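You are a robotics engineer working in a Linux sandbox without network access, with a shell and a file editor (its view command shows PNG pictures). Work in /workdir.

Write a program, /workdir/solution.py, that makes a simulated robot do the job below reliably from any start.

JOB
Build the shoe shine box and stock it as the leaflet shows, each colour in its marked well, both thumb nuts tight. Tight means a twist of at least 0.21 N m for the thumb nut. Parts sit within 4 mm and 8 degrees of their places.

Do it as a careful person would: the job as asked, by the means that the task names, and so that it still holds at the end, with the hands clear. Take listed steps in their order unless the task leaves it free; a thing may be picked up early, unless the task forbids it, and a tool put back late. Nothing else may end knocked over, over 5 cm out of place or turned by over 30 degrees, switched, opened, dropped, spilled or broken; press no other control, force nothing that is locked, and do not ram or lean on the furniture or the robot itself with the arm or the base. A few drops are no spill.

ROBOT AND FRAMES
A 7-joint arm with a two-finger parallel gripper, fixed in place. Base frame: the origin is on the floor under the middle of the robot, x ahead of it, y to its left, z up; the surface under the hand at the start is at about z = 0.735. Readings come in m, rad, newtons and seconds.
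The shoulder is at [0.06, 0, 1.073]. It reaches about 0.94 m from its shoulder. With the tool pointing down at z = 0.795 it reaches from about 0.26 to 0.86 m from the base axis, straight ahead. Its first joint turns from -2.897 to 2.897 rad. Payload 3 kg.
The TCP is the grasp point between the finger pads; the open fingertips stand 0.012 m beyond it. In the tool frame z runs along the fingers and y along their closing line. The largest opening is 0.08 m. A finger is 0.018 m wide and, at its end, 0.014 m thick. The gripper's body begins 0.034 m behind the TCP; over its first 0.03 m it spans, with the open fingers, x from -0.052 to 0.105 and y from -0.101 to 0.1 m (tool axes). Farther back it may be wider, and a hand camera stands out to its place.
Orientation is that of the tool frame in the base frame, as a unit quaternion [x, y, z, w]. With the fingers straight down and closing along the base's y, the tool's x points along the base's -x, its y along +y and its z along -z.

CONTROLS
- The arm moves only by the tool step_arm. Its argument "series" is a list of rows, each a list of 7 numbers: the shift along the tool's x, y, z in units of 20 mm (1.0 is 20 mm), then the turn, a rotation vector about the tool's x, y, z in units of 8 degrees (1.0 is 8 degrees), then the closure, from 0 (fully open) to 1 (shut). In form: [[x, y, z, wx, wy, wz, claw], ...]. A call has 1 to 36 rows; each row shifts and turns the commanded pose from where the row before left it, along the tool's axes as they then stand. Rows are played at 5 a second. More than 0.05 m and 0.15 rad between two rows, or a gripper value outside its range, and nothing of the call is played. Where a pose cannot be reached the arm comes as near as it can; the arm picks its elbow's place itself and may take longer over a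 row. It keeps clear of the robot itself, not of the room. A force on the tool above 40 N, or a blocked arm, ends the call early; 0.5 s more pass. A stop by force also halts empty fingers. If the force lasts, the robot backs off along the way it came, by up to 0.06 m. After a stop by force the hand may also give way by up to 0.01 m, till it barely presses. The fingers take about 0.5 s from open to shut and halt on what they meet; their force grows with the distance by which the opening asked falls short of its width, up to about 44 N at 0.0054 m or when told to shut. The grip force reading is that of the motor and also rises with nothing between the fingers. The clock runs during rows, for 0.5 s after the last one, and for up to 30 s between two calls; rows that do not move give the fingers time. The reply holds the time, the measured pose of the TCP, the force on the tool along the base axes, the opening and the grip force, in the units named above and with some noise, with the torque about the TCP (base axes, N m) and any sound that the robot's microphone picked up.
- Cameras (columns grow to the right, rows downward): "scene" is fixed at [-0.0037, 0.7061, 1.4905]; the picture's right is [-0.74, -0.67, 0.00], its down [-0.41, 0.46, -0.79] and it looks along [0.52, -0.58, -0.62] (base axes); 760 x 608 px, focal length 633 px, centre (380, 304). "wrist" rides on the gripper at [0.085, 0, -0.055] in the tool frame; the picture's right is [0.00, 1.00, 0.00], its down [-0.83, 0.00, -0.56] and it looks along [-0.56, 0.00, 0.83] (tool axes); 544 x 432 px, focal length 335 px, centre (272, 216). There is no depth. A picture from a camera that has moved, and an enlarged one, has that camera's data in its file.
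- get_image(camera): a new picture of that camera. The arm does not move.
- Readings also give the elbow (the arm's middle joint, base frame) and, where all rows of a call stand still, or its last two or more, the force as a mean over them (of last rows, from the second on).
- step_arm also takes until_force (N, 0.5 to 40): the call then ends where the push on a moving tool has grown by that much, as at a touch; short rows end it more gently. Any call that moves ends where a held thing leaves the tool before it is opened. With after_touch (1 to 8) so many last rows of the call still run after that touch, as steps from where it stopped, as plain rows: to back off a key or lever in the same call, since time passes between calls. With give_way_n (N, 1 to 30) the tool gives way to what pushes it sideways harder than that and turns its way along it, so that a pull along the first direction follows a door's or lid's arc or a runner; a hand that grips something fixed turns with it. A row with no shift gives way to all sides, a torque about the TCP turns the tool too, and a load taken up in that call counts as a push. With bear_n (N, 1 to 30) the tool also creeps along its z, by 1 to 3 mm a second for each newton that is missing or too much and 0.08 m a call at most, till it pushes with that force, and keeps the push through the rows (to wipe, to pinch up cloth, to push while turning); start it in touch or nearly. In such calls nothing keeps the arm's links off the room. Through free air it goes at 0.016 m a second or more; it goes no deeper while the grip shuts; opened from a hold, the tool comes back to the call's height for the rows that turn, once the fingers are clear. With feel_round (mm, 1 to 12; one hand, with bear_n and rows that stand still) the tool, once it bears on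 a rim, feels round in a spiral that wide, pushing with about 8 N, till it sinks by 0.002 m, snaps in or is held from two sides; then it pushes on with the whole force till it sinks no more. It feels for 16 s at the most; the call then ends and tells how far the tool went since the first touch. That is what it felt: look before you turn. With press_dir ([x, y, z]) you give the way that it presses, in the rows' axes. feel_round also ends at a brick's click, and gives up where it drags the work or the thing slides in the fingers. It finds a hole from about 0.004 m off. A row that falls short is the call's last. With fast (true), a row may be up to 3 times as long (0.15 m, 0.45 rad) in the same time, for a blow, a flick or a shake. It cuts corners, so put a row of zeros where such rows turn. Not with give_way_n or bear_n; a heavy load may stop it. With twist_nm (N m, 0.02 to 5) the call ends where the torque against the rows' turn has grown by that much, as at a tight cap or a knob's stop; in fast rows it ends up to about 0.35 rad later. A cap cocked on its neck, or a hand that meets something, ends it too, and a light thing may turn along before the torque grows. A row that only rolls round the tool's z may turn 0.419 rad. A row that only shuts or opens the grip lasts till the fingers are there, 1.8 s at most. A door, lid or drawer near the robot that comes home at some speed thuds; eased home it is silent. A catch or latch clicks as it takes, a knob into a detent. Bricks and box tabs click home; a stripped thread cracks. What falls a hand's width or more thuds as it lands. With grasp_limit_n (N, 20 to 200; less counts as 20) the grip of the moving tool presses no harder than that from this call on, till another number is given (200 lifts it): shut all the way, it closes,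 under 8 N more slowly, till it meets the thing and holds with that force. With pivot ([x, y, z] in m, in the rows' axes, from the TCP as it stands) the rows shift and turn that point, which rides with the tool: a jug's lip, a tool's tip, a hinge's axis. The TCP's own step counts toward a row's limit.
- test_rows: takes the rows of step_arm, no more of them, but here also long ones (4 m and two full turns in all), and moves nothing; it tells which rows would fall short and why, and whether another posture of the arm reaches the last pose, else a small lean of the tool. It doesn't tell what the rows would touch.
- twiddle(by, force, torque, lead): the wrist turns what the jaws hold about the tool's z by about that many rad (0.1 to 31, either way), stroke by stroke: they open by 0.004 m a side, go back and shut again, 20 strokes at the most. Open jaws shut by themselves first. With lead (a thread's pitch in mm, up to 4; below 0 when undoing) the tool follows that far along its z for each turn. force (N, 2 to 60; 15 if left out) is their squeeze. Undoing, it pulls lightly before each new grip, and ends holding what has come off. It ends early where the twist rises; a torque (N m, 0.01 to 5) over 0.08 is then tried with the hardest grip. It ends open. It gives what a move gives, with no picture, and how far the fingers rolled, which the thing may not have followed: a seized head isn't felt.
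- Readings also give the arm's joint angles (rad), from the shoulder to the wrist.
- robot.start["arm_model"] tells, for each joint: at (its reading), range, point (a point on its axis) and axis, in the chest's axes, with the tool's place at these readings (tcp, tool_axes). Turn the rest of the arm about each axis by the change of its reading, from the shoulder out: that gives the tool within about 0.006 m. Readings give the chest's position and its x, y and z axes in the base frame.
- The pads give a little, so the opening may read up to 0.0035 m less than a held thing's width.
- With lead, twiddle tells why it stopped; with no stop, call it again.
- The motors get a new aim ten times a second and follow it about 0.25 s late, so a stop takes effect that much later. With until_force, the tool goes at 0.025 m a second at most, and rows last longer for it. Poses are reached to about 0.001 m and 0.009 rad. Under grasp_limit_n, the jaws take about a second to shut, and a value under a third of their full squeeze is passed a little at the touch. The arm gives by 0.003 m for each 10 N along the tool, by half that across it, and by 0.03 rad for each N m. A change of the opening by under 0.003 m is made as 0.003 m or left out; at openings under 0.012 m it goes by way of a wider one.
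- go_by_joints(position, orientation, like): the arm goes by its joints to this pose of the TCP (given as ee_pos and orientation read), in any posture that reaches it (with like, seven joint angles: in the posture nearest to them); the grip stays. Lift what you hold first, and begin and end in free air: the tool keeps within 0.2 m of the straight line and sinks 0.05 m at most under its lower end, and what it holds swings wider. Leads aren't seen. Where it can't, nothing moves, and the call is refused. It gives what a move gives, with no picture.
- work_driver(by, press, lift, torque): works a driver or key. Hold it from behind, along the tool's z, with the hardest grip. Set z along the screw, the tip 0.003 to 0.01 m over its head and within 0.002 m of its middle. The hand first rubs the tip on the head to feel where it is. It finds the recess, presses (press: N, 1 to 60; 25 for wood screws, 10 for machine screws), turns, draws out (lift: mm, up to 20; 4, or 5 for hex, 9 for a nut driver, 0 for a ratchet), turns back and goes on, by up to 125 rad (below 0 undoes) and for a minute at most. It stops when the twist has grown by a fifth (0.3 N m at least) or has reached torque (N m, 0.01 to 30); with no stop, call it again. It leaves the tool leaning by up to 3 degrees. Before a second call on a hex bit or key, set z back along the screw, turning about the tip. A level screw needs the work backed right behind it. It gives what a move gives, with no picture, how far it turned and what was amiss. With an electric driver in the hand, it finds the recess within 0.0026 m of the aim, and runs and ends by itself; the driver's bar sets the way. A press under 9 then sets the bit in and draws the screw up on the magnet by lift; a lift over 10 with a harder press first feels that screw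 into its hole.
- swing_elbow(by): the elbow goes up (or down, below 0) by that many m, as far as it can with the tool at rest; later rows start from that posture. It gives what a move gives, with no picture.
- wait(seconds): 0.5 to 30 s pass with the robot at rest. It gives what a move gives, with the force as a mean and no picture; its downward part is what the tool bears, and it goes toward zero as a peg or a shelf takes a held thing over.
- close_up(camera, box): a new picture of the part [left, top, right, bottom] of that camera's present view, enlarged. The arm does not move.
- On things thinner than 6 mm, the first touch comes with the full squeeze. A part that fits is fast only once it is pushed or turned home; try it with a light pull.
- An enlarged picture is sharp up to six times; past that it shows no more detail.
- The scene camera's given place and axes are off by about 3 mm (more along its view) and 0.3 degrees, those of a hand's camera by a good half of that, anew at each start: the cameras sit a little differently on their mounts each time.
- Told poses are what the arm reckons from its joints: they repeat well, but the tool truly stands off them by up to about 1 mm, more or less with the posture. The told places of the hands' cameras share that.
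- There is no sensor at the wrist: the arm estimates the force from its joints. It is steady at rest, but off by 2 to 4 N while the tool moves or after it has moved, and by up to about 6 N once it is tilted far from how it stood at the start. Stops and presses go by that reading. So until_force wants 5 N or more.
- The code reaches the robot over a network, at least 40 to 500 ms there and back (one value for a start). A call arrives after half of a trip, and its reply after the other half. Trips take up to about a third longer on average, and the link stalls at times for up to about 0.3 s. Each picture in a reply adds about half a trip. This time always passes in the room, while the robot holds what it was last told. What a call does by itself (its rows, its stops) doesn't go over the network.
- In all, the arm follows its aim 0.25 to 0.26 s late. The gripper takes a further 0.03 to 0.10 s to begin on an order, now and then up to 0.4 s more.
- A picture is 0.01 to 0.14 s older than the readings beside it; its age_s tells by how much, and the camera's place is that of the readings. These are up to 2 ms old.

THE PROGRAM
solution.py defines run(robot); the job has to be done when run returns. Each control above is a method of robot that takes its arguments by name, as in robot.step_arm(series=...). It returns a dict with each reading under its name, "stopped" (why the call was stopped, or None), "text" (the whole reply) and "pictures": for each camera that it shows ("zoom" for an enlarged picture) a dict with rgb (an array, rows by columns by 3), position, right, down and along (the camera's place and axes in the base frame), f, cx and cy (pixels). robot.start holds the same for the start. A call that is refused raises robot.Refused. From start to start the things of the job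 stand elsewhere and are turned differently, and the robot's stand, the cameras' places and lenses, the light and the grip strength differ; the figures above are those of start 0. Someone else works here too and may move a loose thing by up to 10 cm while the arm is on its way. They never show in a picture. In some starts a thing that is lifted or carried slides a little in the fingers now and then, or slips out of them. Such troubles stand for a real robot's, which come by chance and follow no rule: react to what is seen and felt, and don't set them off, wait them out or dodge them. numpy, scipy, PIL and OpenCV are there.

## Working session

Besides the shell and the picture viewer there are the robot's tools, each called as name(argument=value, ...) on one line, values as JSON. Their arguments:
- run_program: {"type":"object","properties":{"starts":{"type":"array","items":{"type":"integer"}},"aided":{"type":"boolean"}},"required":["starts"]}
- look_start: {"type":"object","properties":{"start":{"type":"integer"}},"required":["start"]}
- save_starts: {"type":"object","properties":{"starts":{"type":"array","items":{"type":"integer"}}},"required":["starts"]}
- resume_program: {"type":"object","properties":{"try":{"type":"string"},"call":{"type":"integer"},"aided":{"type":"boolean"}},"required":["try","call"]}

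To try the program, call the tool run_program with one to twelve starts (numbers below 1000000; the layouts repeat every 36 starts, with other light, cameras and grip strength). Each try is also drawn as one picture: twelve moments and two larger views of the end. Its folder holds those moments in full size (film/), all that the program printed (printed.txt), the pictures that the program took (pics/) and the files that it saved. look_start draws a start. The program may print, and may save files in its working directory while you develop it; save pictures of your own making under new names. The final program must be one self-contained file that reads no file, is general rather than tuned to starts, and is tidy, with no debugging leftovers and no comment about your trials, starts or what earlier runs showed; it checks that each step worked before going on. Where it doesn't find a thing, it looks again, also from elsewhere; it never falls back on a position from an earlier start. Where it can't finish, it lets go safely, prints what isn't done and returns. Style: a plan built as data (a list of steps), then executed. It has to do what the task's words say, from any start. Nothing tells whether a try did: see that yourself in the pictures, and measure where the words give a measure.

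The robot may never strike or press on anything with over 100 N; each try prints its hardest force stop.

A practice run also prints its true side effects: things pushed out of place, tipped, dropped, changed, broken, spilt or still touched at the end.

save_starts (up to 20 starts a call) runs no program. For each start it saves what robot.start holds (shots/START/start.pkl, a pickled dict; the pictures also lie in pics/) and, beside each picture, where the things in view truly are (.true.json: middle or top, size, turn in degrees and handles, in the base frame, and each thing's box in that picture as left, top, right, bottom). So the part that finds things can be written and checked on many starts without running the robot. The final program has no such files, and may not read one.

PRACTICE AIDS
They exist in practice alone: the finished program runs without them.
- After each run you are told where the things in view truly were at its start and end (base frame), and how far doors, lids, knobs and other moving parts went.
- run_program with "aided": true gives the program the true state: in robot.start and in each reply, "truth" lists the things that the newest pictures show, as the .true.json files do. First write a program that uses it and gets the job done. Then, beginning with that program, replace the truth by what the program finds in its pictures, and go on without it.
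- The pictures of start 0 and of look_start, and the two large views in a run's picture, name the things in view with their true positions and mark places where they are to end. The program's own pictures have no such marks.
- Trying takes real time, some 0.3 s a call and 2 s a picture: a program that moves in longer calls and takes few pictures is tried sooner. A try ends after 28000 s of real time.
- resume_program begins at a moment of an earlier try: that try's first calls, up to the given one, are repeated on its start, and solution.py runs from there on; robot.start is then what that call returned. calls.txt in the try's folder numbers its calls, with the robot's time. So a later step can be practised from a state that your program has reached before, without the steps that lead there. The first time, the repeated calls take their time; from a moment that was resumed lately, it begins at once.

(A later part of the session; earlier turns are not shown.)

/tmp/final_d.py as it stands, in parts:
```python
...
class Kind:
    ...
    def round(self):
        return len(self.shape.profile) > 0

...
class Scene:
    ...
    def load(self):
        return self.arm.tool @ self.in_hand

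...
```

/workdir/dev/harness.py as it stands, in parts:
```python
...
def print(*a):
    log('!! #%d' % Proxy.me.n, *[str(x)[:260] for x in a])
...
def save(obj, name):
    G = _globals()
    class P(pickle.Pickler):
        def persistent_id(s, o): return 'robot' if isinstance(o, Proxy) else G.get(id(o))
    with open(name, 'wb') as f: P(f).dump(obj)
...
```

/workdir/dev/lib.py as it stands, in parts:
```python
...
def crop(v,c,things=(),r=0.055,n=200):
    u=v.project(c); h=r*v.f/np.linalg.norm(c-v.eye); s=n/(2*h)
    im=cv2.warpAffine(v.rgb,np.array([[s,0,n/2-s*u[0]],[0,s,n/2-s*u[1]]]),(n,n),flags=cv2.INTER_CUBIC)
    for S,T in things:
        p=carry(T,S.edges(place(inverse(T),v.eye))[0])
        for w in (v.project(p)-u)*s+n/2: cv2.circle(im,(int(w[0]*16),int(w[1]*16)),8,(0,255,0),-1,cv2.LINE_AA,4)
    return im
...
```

run_program(starts=[238,239,240,241,242,243,244,245,246,247,248,249])

```text
start 238: the program ran to its end; ended at 1532 s after 818 calls; force stops 0; side effects: none; picture: runs/080_start238/film.png
truly, at the start (base frame, m): shine box base middle [0.442, 0.387, 0.818], turned -49.0 degrees; green end panel middle [0.089, 0.662, 0.805], turned 37.0 degrees; red side panel middle [0.248, 0.584, 0.769], turned 37.0 degrees; green end panel middle [0.215, 0.757, 0.805], turned 37.0 degrees; red side panel middle [0.275, 0.548, 0.769], turned 37.0 degrees; yellow divider middle [0.224, 0.616, 0.769], turned 37.0 degrees; foot rest middle [0.187, 0.663, 0.762], turned 37.0 degrees; black polish tin middle [0.724, 0.282, 0.753], turned -98.0 degrees; black dauber middle [0.574, 0.06, 0.779], turned 143.0 degrees; brown polish tin middle [0.686, -0.011, 0.753], turned -83.0 degrees; brown dauber middle [0.771, 0.059, 0.787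], turned -71.0 degrees; cream polish tin middle [0.694, 0.1, 0.753], turned -140.0 degrees; cream dauber middle [0.811, 0.23, 0.787], turned 147.0 degrees; blue bottle middle [0.648, 0.246, 0.789], turned 55.0 degrees; white bottle middle [0.883, 0.169, 0.789], turned 5.0 degrees; thumb nut middle [0.847, 0.254, 0.751], turned -48.0 degrees
truly, at the end (base frame, m): shine box base middle [0.442, 0.386, 0.818], turned -50.0 degrees; green end panel middle [0.348, 0.496, 0.811], turned 40.0 degrees; red side panel middle [0.387, 0.339, 0.775], turned -50.0 degrees; green end panel middle [0.536, 0.275, 0.811], turned -140.0 degrees; red side panel middle [0.497, 0.432, 0.775], turned 130.0 degrees; yellow divider middle [0.442, 0.385, 0.775], turned 40.0 degrees; foot rest middle [0.441, 0.385, 0.883], turned -50.0 degrees; black polish tin middle [0.44, 0.334, 0.773], turned 74.0 degrees; black dauber middle [0.385, 0.387, 0.793], turned -147.0 degrees; brown polish tin middle [0.494, 0.379, 0.773], turned -28.0 degrees; brown dauber middle [0.418, 0.415, 0.793], turned 59.0 degrees; cream polish tin middle [0.499, 0.317, 0.773], turned -55.0 degrees; blue bottle middle [0.359, 0.43, 0.795], turned -24.0 degrees; white bottle middle [0.411, 0.475, 0.795], turned -134.0 degrees; thumb nut middle [0.521, 0.293, 0.894], turned -129.0 degrees; thumb nut middle [0.363, 0.478, 0.894], turned 73.0 degrees
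a dauber into its well: the cream dauber has left the fingers
The box is built and stocked, and both nuts are tight.

start 239: the program ran to its end; ended at 1415 s after 759 calls; force stops 0; side effects: none; picture: runs/080_start239/film.png
truly, at the start (base frame, m): shine box base middle [0.403, 0.414, 0.818], turned -47.0 degrees; green end panel middle [0.063, 0.706, 0.805], turned 41.0 degrees; red side panel middle [0.226, 0.637, 0.769], turned 41.0 degrees; green end panel middle [0.183, 0.809, 0.805], turned 41.0 degrees; red side panel middle [0.255, 0.603, 0.769], turned 41.0 degrees; yellow divider middle [0.2, 0.668, 0.769], turned 41.0 degrees; foot rest middle [0.161, 0.713, 0.762], turned 41.0 degrees; black polish tin middle [0.656, 0.024, 0.753], turned -115.0 degrees; black dauber middle [0.727, 0.108, 0.787], turned 74.0 degrees; brown polish tin middle [0.576, 0.248, 0.753], turned -152.0 degrees; brown dauber middle [0.732, 0.249, 0.787], turned -152.0 degrees; cream polish tin middle [0.496, 0.149, 0.753], turned 50.0 degrees; cream dauber middle [0.629, 0.21, 0.787], turned -17.0 degrees; blue bottle middle [0.528, 0.206, 0.789], turned -32.0 degrees; white bottle middle [0.844, 0.254, 0.789], turned -51.0 degrees; thumb nut middle [0.822, 0.198, 0.751], turned 43.0 degrees
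truly, at the end (base frame, m): shine box base middle [0.404, 0.412, 0.818], turned -47.0 degrees; green end panel middle [0.503, 0.307, 0.811], turned 43.0 degrees; red side panel middle [0.351, 0.363, 0.775], turned -47.0 degrees; green end panel middle [0.304, 0.518, 0.811], turned -137.0 degrees; red side panel middle [0.456, 0.462, 0.775], turned 133.0 degrees; yellow divider middle [0.404, 0.412, 0.775], turned 43.0 degrees; foot rest middle [0.404, 0.413, 0.883], turned -47.0 degrees; black polish tin middle [0.403, 0.361, 0.773], turned -88.0 degrees; black dauber middle [0.347, 0.411, 0.793], turned 132.0 degrees; brown polish tin middle [0.456, 0.411, 0.773], turned 176.0 degrees; brown dauber middle [0.378, 0.44, 0.793], turned -34.0 degrees; cream polish tin middle [0.463, 0.348, 0.773], turned -147.0 degrees; cream dauber middle [0.409, 0.469, 0.793], turned -19.0 degrees; blue bottle middle [0.319, 0.453, 0.795], turned -108.0 degrees; white bottle middle [0.368, 0.499, 0.795], turned -158.0 degrees; thumb nut middle [0.487, 0.324, 0.894], turned -39.0 degrees
The box is built and stocked, and both nuts are tight.

start 240: the program ran to its end; ended at 1858 s after 885 calls; force stops 0; side effects: none; picture: runs/080_start240/film.png
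truly, at the start (base frame, m): shine box base middle [0.439, 0.31, 0.818], turned -42.0 degrees; green end panel middle [0.07, 0.56, 0.805], turned 38.0 degrees; red side panel middle [0.23, 0.484, 0.769], turned 38.0 degrees; green end panel middle [0.195, 0.658, 0.805], turned 38.0 degrees; red side panel middle [0.257, 0.449, 0.769], turned 38.0 degrees; yellow divider middle [0.205, 0.516, 0.769], turned 38.0 degrees; foot rest middle [0.168, 0.563, 0.762], turned 38.0 degrees; black polish tin middle [0.604, -0.126, 0.751], turned 73.0 degrees; black dauber middle [0.742, -0.085, 0.746], turned 39.0 degrees; brown polish tin middle [0.479, 0.009, 0.752], turned -30.0 degrees; brown dauber middle [0.666, 0.18, 0.787], turned 8.0 degrees; cream polish tin middle [0.631, 0.074, 0.753], turned -36.0 degrees; cream dauber middle [0.586, 0.168, 0.787], turned -168.0 degrees; blue bottle middle [0.773, 0.241, 0.75], turned -47.0 degrees; white bottle middle [0.699, 0.005, 0.789], turned 77.0 degrees; thumb nut middle [0.668, 0.284, 0.743], turned -47.0 degrees
truly, at the end (base frame, m): shine box base middle [0.439, 0.309, 0.818], turned -42.0 degrees; green end panel middle [0.332, 0.406, 0.811], turned 48.0 degrees; red side panel middle [0.39, 0.256, 0.775], turned -42.0 degrees; green end panel middle [0.547, 0.212, 0.811], turned 48.0 degrees; red side panel middle [0.488, 0.362, 0.775], turned 138.0 degrees; yellow divider middle [0.439, 0.309, 0.775], turned 48.0 degrees; foot rest middle [0.44, 0.308, 0.883], turned -42.0 degrees; black polish tin middle [0.444, 0.256, 0.773], turned -135.0 degrees; black dauber middle [0.384, 0.303, 0.793], turned 146.0 degrees; brown polish tin middle [0.492, 0.309, 0.773], turned 4.0 degrees; brown dauber middle [0.412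, 0.334, 0.793], turned 131.0 degrees; cream polish tin middle [0.505, 0.249, 0.773], turned -18.0 degrees; cream dauber middle [0.44, 0.365, 0.793], turned -150.0 degrees; blue bottle middle [0.351, 0.344, 0.795], turned 75.0 degrees; white bottle middle [0.398, 0.393, 0.795], turned 95.0 degrees; thumb nut middle [0.349, 0.391, 0.894], turned -77.0 degrees
a dauber into its well: the black dauber stops 11 mm over its seat
a dauber into its well: the black dauber stops 11 mm over its seat
The box is built and stocked, and both nuts are tight.

start 241: the program ran to its end; ended at 1776 s after 981 calls; force stops 0; side effects: none; picture: runs/080_start241/film.png
truly, at the start (base frame, m): shine box base middle [0.384, 0.421, 0.818], turned -41.0 degrees; green end panel middle [0.01, 0.639, 0.805], turned 47.0 degrees; red side panel middle [0.179, 0.589, 0.769], turned 47.0 degrees; green end panel middle [0.118, 0.754, 0.805], turned 47.0 degrees; red side panel middle [0.212, 0.558, 0.769], turned 47.0 degrees; yellow divider middle [0.15, 0.616, 0.769], turned 47.0 degrees; foot rest middle [0.106, 0.657, 0.762], turned 47.0 degrees; black polish tin middle [0.49, 0.108, 0.753], turned -9.0 degrees; black dauber middle [0.615, 0.026, 0.787], turned 96.0 degrees; brown polish tin middle [0.799, 0.165, 0.751], turned -33.0 degrees; brown dauber middle [0.693, 0.064, 0.787], turned 148.0 degrees; cream polish tin middle [0.582, 0.189, 0.753], turned -141.0 degrees; cream dauber middle [0.703, 0.276, 0.787], turned 26.0 degrees; blue bottle middle [0.674, 0.423, 0.75], turned 142.0 degrees; white bottle middle [0.544, 0.329, 0.759], turned 64.0 degrees; thumb nut middle [0.767, 0.266, 0.751], turned 58.0 degrees
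truly, at the end (base frame, m): shine box base middle [0.383, 0.421, 0.818], turned -41.0 degrees; green end panel middle [0.274, 0.516, 0.811], turned 49.0 degrees; red side panel middle [0.335, 0.367, 0.775], turned -41.0 degrees; green end panel middle [0.492, 0.326, 0.811], turned -131.0 degrees; red side panel middle [0.43, 0.476, 0.775], turned 139.0 degrees; yellow divider middle [0.382, 0.42, 0.775], turned 49.0 degrees; foot rest middle [0.382, 0.422, 0.883], turned -41.0 degrees; black polish tin middle [0.387, 0.369, 0.773], turned 10.0 degrees; black dauber middle [0.326, 0.416, 0.793], turned 174.0 degrees; brown polish tin middle [0.435, 0.423, 0.773], turned 75.0 degrees; brown dauber middle [0.354, 0.447, 0.793], turned -73.0 degrees; cream polish tin middle [0.449, 0.364, 0.773], turned -61.0 degrees; blue bottle middle [0.294, 0.454, 0.795], turned -87.0 degrees; white bottle middle [0.338, 0.505, 0.795], turned 109.0 degrees; thumb nut middle [0.475, 0.341, 0.894], turned -1.0 degrees; thumb nut middle [0.291, 0.502, 0.894], turned -48.0 degrees
a bottle into its well: the blue bottle has left the fingers
a bottle into its well: the blue bottle has left the fingers
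the divider between the cleats: the yellow divider has left the fingers
The box is built and stocked, and both nuts are tight.

start 242: the program ran to its end; ended at 1707 s after 941 calls; force stops 0; side effects: none; picture: runs/080_start242/film.png
truly, at the start (base frame, m): shine box base middle [0.44, 0.401, 0.818], turned -39.0 degrees; green end panel middle [0.053, 0.607, 0.805], turned 48.0 degrees; red side panel middle [0.223, 0.56, 0.769], turned 48.0 degrees; green end panel middle [0.159, 0.725, 0.805], turned 48.0 degrees; red side panel middle [0.257, 0.53, 0.769], turned 48.0 degrees; yellow divider middle [0.194, 0.587, 0.769], turned 48.0 degrees; foot rest middle [0.149, 0.627, 0.762], turned 48.0 degrees; black polish tin middle [0.472, 0.124, 0.753], turned -119.0 degrees; black dauber middle [0.531, 0.207, 0.779], turned -60.0 degrees; brown polish tin middle [0.607, 0.141, 0.753], turned 52.0 degrees; brown dauber middle [0.55, 0.267, 0.758], turned 46.0 degrees; cream polish tin middle [0.735, 0.064, 0.753], turned 139.0 degrees; cream dauber middle [0.754, 0.284, 0.779], turned 4.0 degrees; blue bottle middle [0.831, 0.142, 0.789], turned 118.0 degrees; white bottle middle [0.793, 0.218, 0.789], turned 126.0 degrees; thumb nut middle [0.67, 0.309, 0.751], turned 6.0 degrees
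truly, at the end (base frame, m): shine box base middle [0.439, 0.401, 0.818], turned -39.0 degrees; green end panel middle [0.326, 0.493, 0.811], turned 51.0 degrees; red side panel middle [0.392, 0.346, 0.775], turned -39.0 degrees; green end panel middle [0.551, 0.309, 0.811], turned -129.0 degrees; red side panel middle [0.484, 0.458, 0.775], turned 141.0 degrees; yellow divider middle [0.438, 0.401, 0.775], turned 51.0 degrees; foot rest middle [0.438, 0.401, 0.883], turned -39.0 degrees; black polish tin middle [0.446, 0.349, 0.773], turned -105.0 degrees; black dauber middle [0.383, 0.392, 0.793], turned 35.0 degrees; brown polish tin middle [0.491, 0.404, 0.773], turned 102.0 degrees; brown dauber middle [0.41, 0.426, 0.793], turned 26.0 degrees; cream polish tin middle [0.506, 0.346, 0.773], turned -174.0 degrees; blue bottle middle [0.349, 0.431, 0.795], turned 153.0 degrees; white bottle middle [0.394, 0.483, 0.795], turned 131.0 degrees; thumb nut middle [0.344, 0.479, 0.894], turned 58.0 degrees; thumb nut middle [0.533, 0.324, 0.894], turned 130.0 degrees
The box is built and stocked, and both nuts are tight.

start 243: the program ran to its end; ended at 1840 s after 834 calls; force stops 0; side effects: none; picture: runs/080_start243/film.png
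truly, at the start (base frame, m): shine box base middle [0.395, 0.423, 0.818], turned -40.0 degrees; green end panel middle [0.072, 0.692, 0.805], turned 51.0 degrees; red side panel middle [0.244, 0.653, 0.769], turned 51.0 degrees; green end panel middle [0.173, 0.814, 0.805], turned 51.0 degrees; red side panel middle [0.279, 0.624, 0.769], turned 51.0 degrees; yellow divider middle [0.213, 0.678, 0.769], turned 51.0 degrees; foot rest middle [0.167, 0.716, 0.762], turned 51.0 degrees; black polish tin middle [0.752, 0.239, 0.753], turned -29.0 degrees; black dauber middle [0.818, 0.188, 0.779], turned 83.0 degrees; brown polish tin middle [0.559, 0.145, 0.753], turned -106.0 degrees; brown dauber middle [0.868, 0.233, 0.779], turned -111.0 degrees; cream polish tin middle [0.684, 0.099, 0.753], turned 87.0 degrees; cream dauber middle [0.659, 0.22, 0.787], turned -155.0 degrees; blue bottle middle [0.638, 0.154, 0.789], turned -126.0 degrees; white bottle middle [0.614, 0.423, 0.75], turned -137.0 degrees; thumb nut middle [0.51, 0.238, 0.751], turned 144.0 degrees
truly, at the end (base frame, m): shine box base middle [0.391, 0.424, 0.818], turned -39.0 degrees; green end panel middle [0.503, 0.331, 0.811], turned 51.0 degrees; red side panel middle [0.344, 0.368, 0.775], turned -39.0 degrees; green end panel middle [0.279, 0.516, 0.811], turned -129.0 degrees; red side panel middle [0.436, 0.48, 0.775], turned 141.0 degrees; yellow divider middle [0.39, 0.424, 0.775], turned 51.0 degrees; foot rest middle [0.391, 0.425, 0.883], turned -39.0 degrees; black polish tin middle [0.397, 0.371, 0.773], turned 172.0 degrees; black dauber middle [0.334, 0.415, 0.793], turned 146.0 degrees; brown polish tin middle [0.443, 0.427, 0.773], turned -54.0 degrees; brown dauber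 middle [0.361, 0.448, 0.793], turned 60.0 degrees; cream polish tin middle [0.458, 0.368, 0.773], turned -148.0 degrees; blue bottle middle [0.301, 0.454, 0.795], turned -176.0 degrees; white bottle middle [0.344, 0.506, 0.795], turned -142.0 degrees; thumb nut middle [0.296, 0.501, 0.894], turned 98.0 degrees; thumb nut middle [0.485, 0.346, 0.894], turned -9.0 degrees
a thumb nut onto its stud: the yellow thumb nut is not where it was
The box is built and stocked, and both nuts are tight.

start 244: the program ran to its end; ended at 1518 s after 814 calls; force stops 0; side effects: none; picture: runs/080_start244/film.png
truly, at the start (base frame, m): shine box base middle [0.493, 0.365, 0.818], turned -58.0 degrees; green end panel middle [0.144, 0.63, 0.805], turned 49.0 degrees; red side panel middle [0.314, 0.585, 0.769], turned 49.0 degrees; green end panel middle [0.248, 0.748, 0.805], turned 49.0 degrees; red side panel middle [0.348, 0.555, 0.769], turned 49.0 degrees; yellow divider middle [0.284, 0.611, 0.769], turned 49.0 degrees; foot rest middle [0.239, 0.651, 0.762], turned 49.0 degrees; black polish tin middle [0.684, -0.044, 0.753], turned 154.0 degrees; black dauber middle [0.913, 0.153, 0.787], turned 64.0 degrees; brown polish tin middle [0.824, 0.212, 0.753], turned -6.0 degrees; brown dauber middle [0.611, 0.15, 0.787], turned -69.0 degrees; cream polish tin middle [0.678, 0.063, 0.753], turned 52.0 degrees; cream dauber middle [0.769, 0.1, 0.787], turned 29.0 degrees; blue bottle middle [0.735, 0.241, 0.789], turned 103.0 degrees; white bottle middle [0.826, -0.021, 0.75], turned -132.0 degrees; thumb nut middle [0.86, 0.089, 0.751], turned 151.0 degrees
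truly, at the end (base frame, m): shine box base middle [0.492, 0.365, 0.818], turned -58.0 degrees; green end panel middle [0.568, 0.242, 0.811], turned 32.0 degrees; red side panel middle [0.431, 0.328, 0.775], turned -58.0 degrees; green end panel middle [0.415, 0.488, 0.811], turned 32.0 degrees; red side panel middle [0.553, 0.404, 0.775], turned 122.0 degrees; yellow divider middle [0.492, 0.365, 0.775], turned 32.0 degrees; foot rest middle [0.492, 0.366, 0.883], turned -58.0 degrees; black polish tin middle [0.482, 0.314, 0.773], turned 171.0 degrees; black dauber middle [0.436, 0.376, 0.793], turned 96.0 degrees; brown polish tin middle [0.543, 0.352, 0.773], turned 41.0 degrees; brown dauber middle [0.473, 0.397, 0.793], turned 38.0 degrees; cream polish tin middle [0.54, 0.291, 0.773], turned -162.0 degrees; cream dauber middle [0.508, 0.42, 0.793], turned 16.0 degrees; blue bottle middle [0.417, 0.422, 0.795], turned 120.0 degrees; white bottle middle [0.475, 0.459, 0.795], turned 92.0 degrees; thumb nut middle [0.557, 0.262, 0.894], turned 95.0 degrees
a tin into its well: the cream tin has left the fingers
The box is built and stocked, and both nuts are tight.

start 245: the program ran to its end; ended at 1488 s after 787 calls; force stops 0; side effects: none; picture: runs/080_start245/film.png
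truly, at the start (base frame, m): shine box base middle [0.295, 0.481, 0.818], turned -43.0 degrees; green end panel middle [-0.064, 0.705, 0.805], turned 48.0 degrees; red side panel middle [0.106, 0.657, 0.769], turned 48.0 degrees; green end panel middle [0.042, 0.822, 0.805], turned 48.0 degrees; red side panel middle [0.14, 0.627, 0.769], turned 48.0 degrees; yellow divider middle [0.077, 0.684, 0.769], turned 48.0 degrees; foot rest middle [0.032, 0.724, 0.762], turned 48.0 degrees; black polish tin middle [0.478, 0.368, 0.753], turned 71.0 degrees; black dauber middle [0.504, 0.135, 0.787], turned 109.0 degrees; brown polish tin middle [0.519, 0.249, 0.753], turned -53.0 degrees; brown dauber middle [0.661, 0.211, 0.787], turned 117.0 degrees; cream polish tin middle [0.632, 0.345, 0.753], turned 141.0 degrees; cream dauber middle [0.764, 0.269, 0.779], turned 162.0 degrees; blue bottle middle [0.49, 0.078, 0.789], turned 48.0 degrees; white bottle middle [0.591, 0.477, 0.772], turned 162.0 degrees; thumb nut middle [0.602, 0.141, 0.751], turned -33.0 degrees
truly, at the end (base frame, m): shine box base middle [0.295, 0.479, 0.818], turned -44.0 degrees; green end panel middle [0.4, 0.379, 0.811], turned 46.0 degrees; red side panel middle [0.245, 0.427, 0.775], turned -44.0 degrees; green end panel middle [0.19, 0.579, 0.811], turned -134.0 degrees; red side panel middle [0.344, 0.532, 0.775], turned 136.0 degrees; yellow divider middle [0.295, 0.479, 0.775], turned 46.0 degrees; foot rest middle [0.294, 0.479, 0.883], turned -44.0 degrees; black polish tin middle [0.297, 0.426, 0.773], turned -48.0 degrees; black dauber middle [0.238, 0.475, 0.793], turned 170.0 degrees; brown polish tin middle [0.347, 0.478, 0.773], turned -21.0 degrees; brown dauber middle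 [0.268, 0.505, 0.793], turned -121.0 degrees; cream polish tin middle [0.358, 0.419, 0.773], turned -158.0 degrees; cream dauber middle [0.297, 0.536, 0.793], turned 163.0 degrees; blue bottle middle [0.207, 0.515, 0.795], turned -116.0 degrees; white bottle middle [0.254, 0.564, 0.795], turned -31.0 degrees; thumb nut middle [0.383, 0.395, 0.894], turned -16.0 degrees
The box is built and stocked, and both nuts are tight.

start 246: the program ran to its end; ended at 1494 s after 798 calls; force stops 0; side effects: none; picture: runs/080_start246/film.png
truly, at the start (base frame, m): shine box base middle [0.512, 0.391, 0.818], turned -47.0 degrees; green end panel middle [0.135, 0.632, 0.805], turned 40.0 degrees; red side panel middle [0.298, 0.563, 0.769], turned 40.0 degrees; green end panel middle [0.255, 0.734, 0.805], turned 40.0 degrees; red side panel middle [0.327, 0.529, 0.769], turned 40.0 degrees; yellow divider middle [0.272, 0.593, 0.769], turned 40.0 degrees; foot rest middle [0.233, 0.639, 0.762], turned 40.0 degrees; black polish tin middle [0.829, 0.059, 0.752], turned -73.0 degrees; black dauber middle [0.641, 0.036, 0.787], turned -27.0 degrees; brown polish tin middle [0.552, 0.062, 0.75], turned -89.0 degrees; brown dauber middle [0.894, 0.116, 0.779], turned -160.0 degrees; cream polish tin middle [0.769, 0.018, 0.753], turned -58.0 degrees; cream dauber middle [0.667, 0.1, 0.787], turned -22.0 degrees; blue bottle middle [0.849, 0.214, 0.789], turned 48.0 degrees; white bottle middle [0.692, 0.268, 0.789], turned -150.0 degrees; thumb nut middle [0.581, 0.185, 0.746], turned -69.0 degrees
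truly, at the end (base frame, m): shine box base middle [0.512, 0.39, 0.818], turned -47.0 degrees; green end panel middle [0.414, 0.496, 0.811], turned 43.0 degrees; red side panel middle [0.565, 0.439, 0.775], turned 133.0 degrees; green end panel middle [0.61, 0.283, 0.811], turned -137.0 degrees; red side panel middle [0.459, 0.341, 0.775], turned -47.0 degrees; yellow divider middle [0.512, 0.389, 0.775], turned 43.0 degrees; foot rest middle [0.512, 0.39, 0.883], turned -47.0 degrees; black polish tin middle [0.512, 0.338, 0.773], turned -11.0 degrees; black dauber middle [0.455, 0.389, 0.793], turned 46.0 degrees; brown polish tin middle [0.564, 0.385, 0.773], turned -69.0 degrees; brown dauber middle [0.486, 0.418, 0.793], turned 3.0 degrees; cream polish tin middle [0.572, 0.326, 0.773], turned 31.0 degrees; cream dauber middle [0.518, 0.447, 0.793], turned -24.0 degrees; blue bottle middle [0.427, 0.431, 0.795], turned -134.0 degrees; white bottle middle [0.477, 0.478, 0.795], turned -166.0 degrees; thumb nut middle [0.595, 0.3, 0.894], turned -45.0 degrees
the far side panel, cleats inward: the red side panel stops 21 mm over its seat
The box is built and stocked, and both nuts are tight.

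start 247: the program ran to its end; ended at 2414 s after 1051 calls; force stops 0; side effects: none; picture: runs/080_start247/film.png
truly, at the start (base frame, m): shine box base middle [0.379, 0.458, 0.818], turned -34.0 degrees; green end panel middle [0.013, 0.711, 0.805], turned 42.0 degrees; red side panel middle [0.177, 0.646, 0.769], turned 42.0 degrees; green end panel middle [0.131, 0.816, 0.805], turned 42.0 degrees; red side panel middle [0.207, 0.612, 0.769], turned 42.0 degrees; yellow divider middle [0.15, 0.675, 0.769], turned 42.0 degrees; foot rest middle [0.11, 0.72, 0.762], turned 42.0 degrees; black polish tin middle [0.622, 0.083, 0.753], turned 119.0 degrees; black dauber middle [0.641, 0.238, 0.787], turned -66.0 degrees; brown polish tin middle [0.451, 0.189, 0.753], turned 22.0 degrees; brown dauber middle [0.544, 0.181, 0.787], turned -65.0 degrees; cream polish tin middle [0.498, 0.126, 0.751], turned 47.0 degrees; cream dauber middle [0.752, 0.186, 0.779], turned 81.0 degrees; blue bottle middle [0.656, 0.184, 0.789], turned -88.0 degrees; white bottle middle [0.718, 0.346, 0.789], turned 89.0 degrees; thumb nut middle [0.671, 0.436, 0.744], turned -137.0 degrees
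truly, at the end (base frame, m): shine box base middle [0.379, 0.457, 0.818], turned -35.0 degrees; green end panel middle [0.26, 0.54, 0.811], turned 55.0 degrees; red side panel middle [0.419, 0.517, 0.775], turned 145.0 degrees; green end panel middle [0.498, 0.375, 0.811], turned -125.0 degrees; red side panel middle [0.337, 0.398, 0.775], turned -35.0 degrees; yellow divider middle [0.379, 0.457, 0.775], turned 55.0 degrees; foot rest middle [0.378, 0.457, 0.883], turned -35.0 degrees; black polish tin middle [0.39, 0.406, 0.773], turned 144.0 degrees; black dauber middle [0.323, 0.444, 0.793], turned 4.0 degrees; brown polish tin middle [0.43, 0.464, 0.773], turned 63.0 degrees; brown dauber middle [0.348, 0.479, 0.793], turned -142.0 degrees; cream polish tin middle [0.451, 0.407, 0.773], turned 134.0 degrees; cream dauber middle [0.372, 0.513, 0.793], turned 92.0 degrees; blue bottle middle [0.287, 0.478, 0.795], turned -138.0 degrees; white bottle middle [0.326, 0.535, 0.795], turned 86.0 degrees; thumb nut middle [0.278, 0.526, 0.894], turned -178.0 degrees
a dauber into its well: the brown dauber stops 14 mm over its seat
a dauber into its well: the brown dauber stops 15 mm over its seat
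a dauber into its well: the brown dauber has left the fingers
a dauber into its well: the brown dauber stops 11 mm over its seat
a dauber into its well: the brown dauber stops 10 mm over its seat
a dauber into its well: the brown dauber stops 10 mm over its seat
The box is built and stocked, and both nuts are tight.

start 248: the program ran to its end; ended at 1605 s after 787 calls; force stops 0; side effects: none; picture: runs/080_start248/film.png
truly, at the start (base frame, m): shine box base middle [0.394, 0.499, 0.818], turned -51.0 degrees; green end panel middle [0.014, 0.708, 0.805], turned 46.0 degrees; red side panel middle [0.182, 0.655, 0.769], turned 46.0 degrees; green end panel middle [0.124, 0.821, 0.805], turned 46.0 degrees; red side panel middle [0.214, 0.623, 0.769], turned 46.0 degrees; yellow divider middle [0.154, 0.683, 0.769], turned 46.0 degrees; foot rest middle [0.11, 0.724, 0.762], turned 46.0 degrees; black polish tin middle [0.589, 0.071, 0.753], turned 146.0 degrees; black dauber middle [0.603, 0.386, 0.787], turned -159.0 degrees; brown polish tin middle [0.625, 0.236, 0.753], turned 157.0 degrees; brown dauber middle [0.503, 0.318, 0.779], turned 174.0 degrees; cream polish tin middle [0.534, 0.141, 0.753], turned -120.0 degrees; cream dauber middle [0.699, 0.148, 0.787], turned 93.0 degrees; blue bottle middle [0.786, 0.252, 0.789], turned 75.0 degrees; white bottle middle [0.727, 0.323, 0.789], turned 28.0 degrees; thumb nut middle [0.625, 0.14, 0.751], turned 51.0 degrees
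truly, at the end (base frame, m): shine box base middle [0.393, 0.497, 0.818], turned -51.0 degrees; green end panel middle [0.301, 0.609, 0.811], turned 39.0 degrees; red side panel middle [0.336, 0.452, 0.775], turned -51.0 degrees; green end panel middle [0.485, 0.385, 0.811], turned -141.0 degrees; red side panel middle [0.448, 0.543, 0.775], turned 129.0 degrees; yellow divider middle [0.393, 0.497, 0.775], turned 39.0 degrees; foot rest middle [0.393, 0.497, 0.883], turned -51.0 degrees; black polish tin middle [0.389, 0.446, 0.773], turned 169.0 degrees; black dauber middle [0.337, 0.5, 0.793], turned -120.0 degrees; brown polish tin middle [0.444, 0.49, 0.773], turned -165.0 degrees; brown dauber middle [0.369, 0.526, 0.793], turned -117.0 degrees; cream polish tin middle [0.448, 0.43, 0.773], turned -36.0 degrees; cream dauber middle [0.401, 0.553, 0.793], turned 87.0 degrees; blue bottle middle [0.311, 0.544, 0.795], turned 99.0 degrees; white bottle middle [0.364, 0.588, 0.795], turned 8.0 degrees; thumb nut middle [0.47, 0.403, 0.894], turned 58.0 degrees
The box is built and stocked, and both nuts are tight.

start 249: the program ran to its end; ended at 1728 s after 849 calls; force stops 0; side effects: none; picture: runs/080_start249/film.png
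truly, at the start (base frame, m): shine box base middle [0.495, 0.371, 0.818], turned -46.0 degrees; green end panel middle [0.136, 0.605, 0.805], turned 45.0 degrees; red side panel middle [0.304, 0.549, 0.769], turned 45.0 degrees; green end panel middle [0.248, 0.717, 0.805], turned 45.0 degrees; red side panel middle [0.335, 0.517, 0.769], turned 45.0 degrees; yellow divider middle [0.275, 0.577, 0.769], turned 45.0 degrees; foot rest middle [0.233, 0.62, 0.762], turned 45.0 degrees; black polish tin middle [0.798, 0.06, 0.753], turned 20.0 degrees; black dauber middle [0.778, 0.374, 0.746], turned 166.0 degrees; brown polish tin middle [0.516, 0.108, 0.751], turned -32.0 degrees; brown dauber middle [0.905, 0.188, 0.787], turned -104.0 degrees; cream polish tin middle [0.599, 0.034, 0.752], turned 69.0 degrees; cream dauber middle [0.703, 0.141, 0.787], turned 86.0 degrees; blue bottle middle [0.589, 0.228, 0.763], turned -144.0 degrees; white bottle middle [0.729, 0.289, 0.789], turned 25.0 degrees; thumb nut middle [0.676, 0.085, 0.751], turned 178.0 degrees
truly, at the end (base frame, m): shine box base middle [0.496, 0.369, 0.818], turned -46.0 degrees; green end panel middle [0.396, 0.474, 0.811], turned 44.0 degrees; red side panel middle [0.444, 0.319, 0.775], turned -46.0 degrees; green end panel middle [0.596, 0.264, 0.811], turned -136.0 degrees; red side panel middle [0.547, 0.42, 0.775], turned 134.0 degrees; yellow divider middle [0.496, 0.369, 0.775], turned -136.0 degrees; foot rest middle [0.497, 0.369, 0.883], turned -46.0 degrees; black polish tin middle [0.497, 0.317, 0.773], turned 21.0 degrees; black dauber middle [0.439, 0.367, 0.793], turned -100.0 degrees; brown polish tin middle [0.547, 0.366, 0.773], turned 74.0 degrees; brown dauber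 middle [0.47, 0.397, 0.793], turned 60.0 degrees; cream polish tin middle [0.557, 0.306, 0.773], turned 83.0 degrees; blue bottle middle [0.411, 0.409, 0.795], turned 179.0 degrees; white bottle middle [0.459, 0.456, 0.795], turned 9.0 degrees; thumb nut middle [0.411, 0.457, 0.894], turned -131.0 degrees; thumb nut middle [0.581, 0.281, 0.894], turned -123.0 degrees
The box is built and stocked, and both nuts are tight.
```

```bash
cd /workdir && cmp solution.py /tmp/final_d.py && echo same; ls runs/080_start238/film | tail -4; python3 - <<'E'
from PIL import Image, ImageDraw
W=Image.new('RGB',(4*504,3*400))
for i,n in enumerate(range(238,250)):
    im=Image.open(f'runs/080_start{n}/film.png').convert('RGB').crop((708,600,1212,1000)); ImageDraw.Draw(im).text((3,3),str(n),fill=(255,0,0)); W.paste(im,(i%4*504,i//4*400))
W.save('/tmp/ends080.png')
E
```

```text
same
08_918s.png
09_1083s.png
10_1334s.png
11_1532s.png
```

View /tmp/ends080.png

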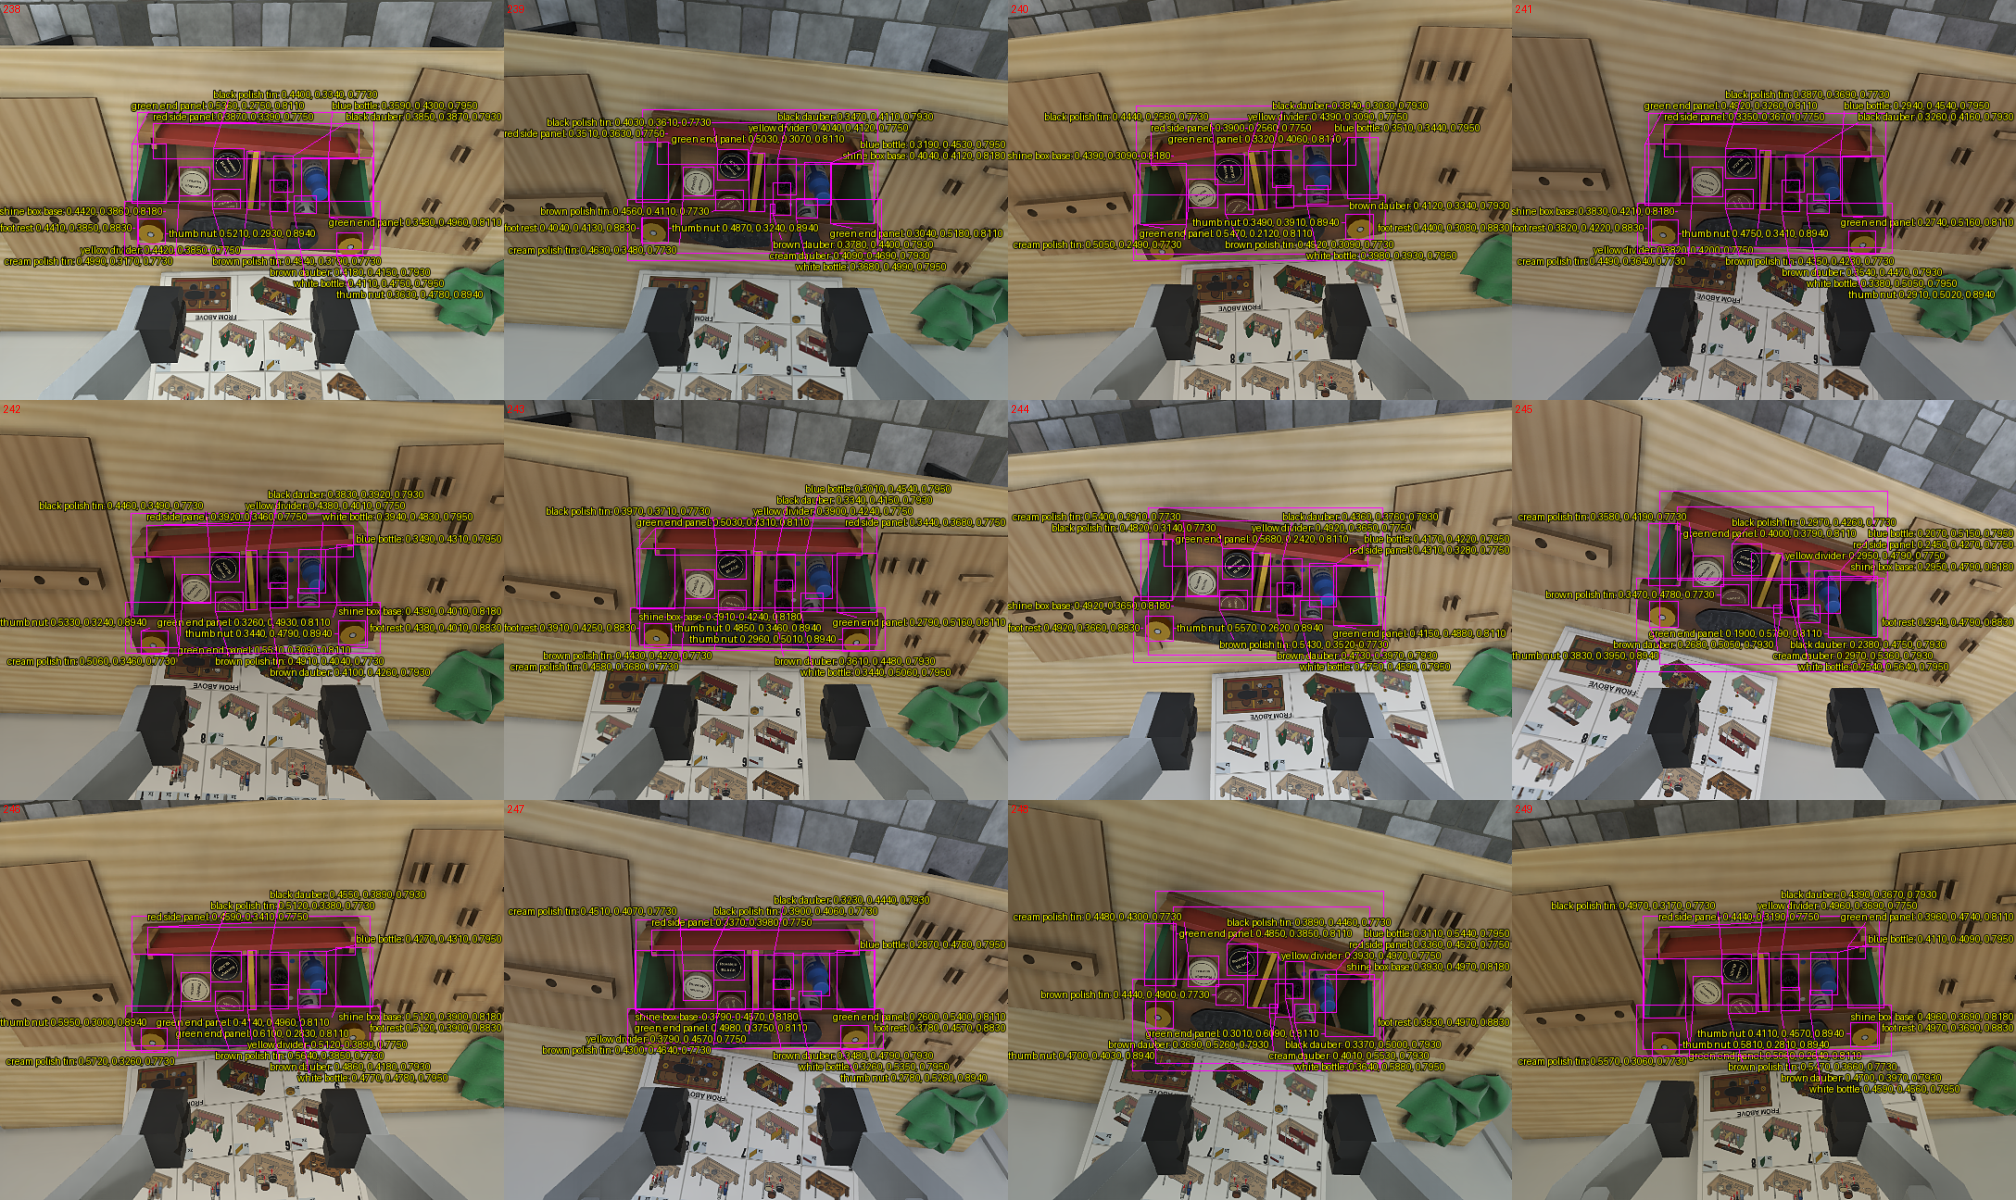

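```bash
cd /workdir && python3 - <<'E'
from PIL import Image, ImageDraw
import glob,os
W=Image.new('RGB',(4*480,3*300))
for i,n in enumerate(range(238,250)):
    fs=sorted(glob.glob(f'runs/080_start{n}/pics/*.png'),key=lambda f:int(os.path.basename(f).split('_')[0]))
    im=Image.open(fs[-1]).convert('RGB').crop((112,100,432,300)).resize((480,300),Image.LANCZOS); ImageDraw.Draw(im).text((3,3),str(n),fill=(255,0,0)); W.paste(im,(i%4*480,i//4*300))
W.save('/tmp/last080.png')
W=Image.new('RGB',(3*570,2*456))
for i,n in enumerate((238,241,242,243,249,247)):
    f=sorted(glob.glob(f'runs/080_start{n}/film/*.png'))[-1]
    im=Image.open(f).convert('RGB').resize((570,456),Image.LANCZOS); ImageDraw.Draw(im).text((3,3),str(n),fill=(255,0,0)); W.paste(im,(i%3*570,i//3*456))
W.save('/tmp/scene080.png')
E
```

```text
(no output)
```

View /tmp/last080.png

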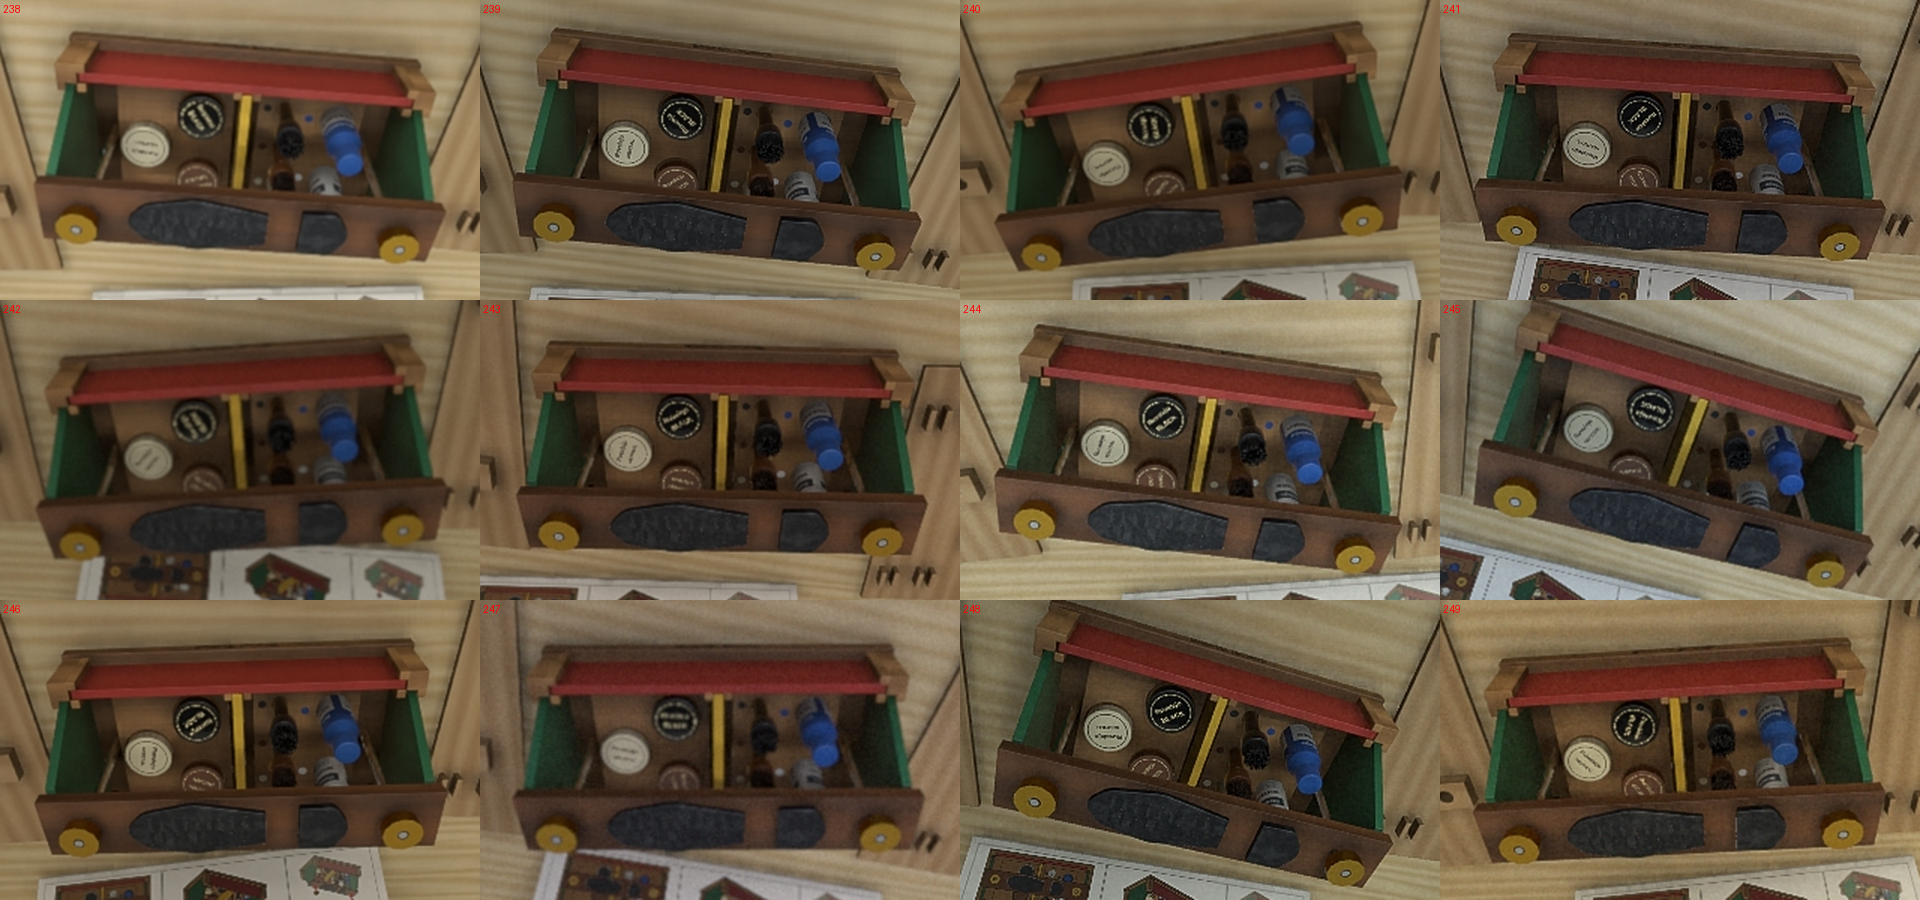

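```bash
cd /workdir && python3 - <<'E'
from PIL import Image, ImageDraw
import glob,os,numpy as np,cv2,json
def num(f): return int(os.path.basename(f).split('_')[0])
W=Image.new('RGB',(3*544,2*432))
for i,n in enumerate((238,241,242,243,249)):
    fs=sorted(glob.glob(f'runs/080_start{n}/pics/*_wrist.png'),key=num)
    best=[]
    for f in fs[len(fs)//2:]:
        j=json.load(open(f[:-4]+'.json')); h=cv2.cvtColor(cv2.imread(f),cv2.COLOR_BGR2HSV)
        best.append((num(f),f,j['position'][2],j['along'][2]))
    c=[b for a,b in zip(best,best[1:]) if b[0]-a[0]<=6 and abs(a[3]-b[3])<.02 and abs(b[3]+.966)<.02 and abs(a[2]-b[2])<.01 and b[0]-a[0]>1]
    print(n,[(b[0],round(b[2],2)) for b in c])
    im=Image.open(c[-1][1]).convert('RGB'); ImageDraw.Draw(im).text((3,3),f'{n} {c[-1][0]}',fill=(255,0,0)); W.paste(im,(i%3*544,i//3*432))
W.save('/tmp/rev080.png')
fs=sorted(glob.glob('runs/080_start247/pics/*_wrist.png'),key=num)
print([num(f) for f in fs])
E
grep -n "" runs/080_start247/calls.txt | awk '{print $1,$2,$4}' | sed 's/^[0-9]*://' | sed -n 255,520p | awk '{printf "%s:%s ",$1,substr($3,1,2)} END{print ""}'
```

```text
238 [(622, 1.05)]
241 [(657, 1.05), (825, 1.05)]
242 [(562, 1.05), (784, 1.05)]
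243 [(606, 0.97), (644, 1.05), (709, 1.05)]
249 [(666, 1.05)]
[0, 5, 8, 14, 18, 22, 26, 30, 33, 37, 41, 45, 49, 53, 57, 61, 86, 91, 92, 94, 104, 124, 128, 129, 132, 141, 170, 177, 178, 180, 189, 208, 212, 213, 215, 225, 244, 248, 249, 251, 261, 279, 286, 290, 291, 293, 309, 312, 313, 316, 331, 336, 356, 360, 363, 375, 379, 399, 406, 410, 411, 413, 425, 428, 429, 431, 443, 448, 456, 460, 469, 472, 475, 496, 500, 526, 531, 535, 536, 538, 552, 555, 556, 558, 562, 571, 595, 599, 600, 602, 611, 629, 633, 634, 636, 645, 654, 657, 661, 670, 675, 681, 682, 684, 698, 707, 719, 724, 729, 730, 732, 746, 758, 763, 768, 769, 771, 790, 809, 814, 820, 821, 823, 841, 854, 859, 863, 864, 866, 881, 884, 887, 890, 900, 905, 909, 910, 912, 915, 931, 952, 956, 957, 959, 966, 972, 978, 983, 989, 1021, 1025, 1026, 1028, 1035, 1041, 1047, 1052, 1057, 1086, 1102, 1120]
255:st 256:st 257:st 258:st 259:st 260:st 261:st 262:st 263:st 264:st 265:st 266:wa 267:ge 268:go 269:wa 270:ge 271:ge 272:st 273:ge 274:st 275:st 276:st 277:st 278:st 279:st 280:st 281:st 282:st 283:st 284:st 285:st 286:wa 287:ge 288:go 289:go 290:go 291:wa 292:ge 293:go 294:st 295:st 296:wa 297:go 298:wa 299:cl 300:go 301:wa 302:cl 303:go 304:wa 305:cl 306:go 307:wa 308:cl 309:go 310:wa 311:ge 312:go 313:wa 314:ge 315:go 316:wa 317:ge 318:go 319:wa 320:cl 321:go 322:wa 323:cl 324:go 325:wa 326:cl 327:go 328:wa 329:ge 330:go 331:wa 332:ge 333:go 334:wa 335:cl 336:go 337:wa 338:cl 339:go 340:wa 341:cl 342:st 343:go 344:wa 345:cl 346:st 347:cl 348:st 349:st 350:st 351:wa 352:ge 353:st 354:go 355:go 356:go 357:wa 358:ge 359:st 360:go 361:wa 362:ge 363:ge 364:st 365:ge 366:st 367:st 368:st 369:st 370:st 371:st 372:st 373:st 374:st 375:wa 376:ge 377:go 378:wa 379:ge 380:ge 381:st 382:ge 383:st 384:st 385:st 386:st 387:st 388:st 389:st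 390:st 391:st 392:wa 393:ge 394:go 395:go 396:go 397:wa 398:ge 399:st 400:st 401:st 402:st 403:st 404:go 405:wa 406:ge 407:go 408:wa 409:ge 410:go 411:wa 412:cl 413:go 414:wa 415:cl 416:go 417:wa 418:ge 419:go 420:wa 421:ge 422:go 423:wa 424:ge 425:go 426:wa 427:cl 428:go 429:wa 430:cl 431:go 432:wa 433:cl 434:st 435:go 436:wa 437:cl 438:st 439:cl 440:st 441:st 442:st 443:wa 444:ge 445:st 446:go 447:wa 448:ge 449:st 450:st 451:st 452:st 453:st 454:go 455:wa 456:cl 457:go 458:wa 459:cl 460:go 461:wa 462:cl 463:st 464:go 465:wa 466:cl 467:st 468:cl 469:st 470:st 471:st 472:wa 473:ge 474:st 475:go 476:go 477:wa 478:ge 479:st 480:go 481:wa 482:ge 483:ge 484:st 485:ge 486:st 487:st 488:st 489:st 490:st 491:st 492:st 493:st 494:st 495:st 496:st 497:wa 498:ge 499:go 500:wa 501:ge 502:ge 503:st 504:ge 505:st 506:st 507:ge 508:st 509:st 510:st 511:st 512:st 513:st 514:st 515:wa 516:ge 517:go 518:wa 519:cl 520:go 
```

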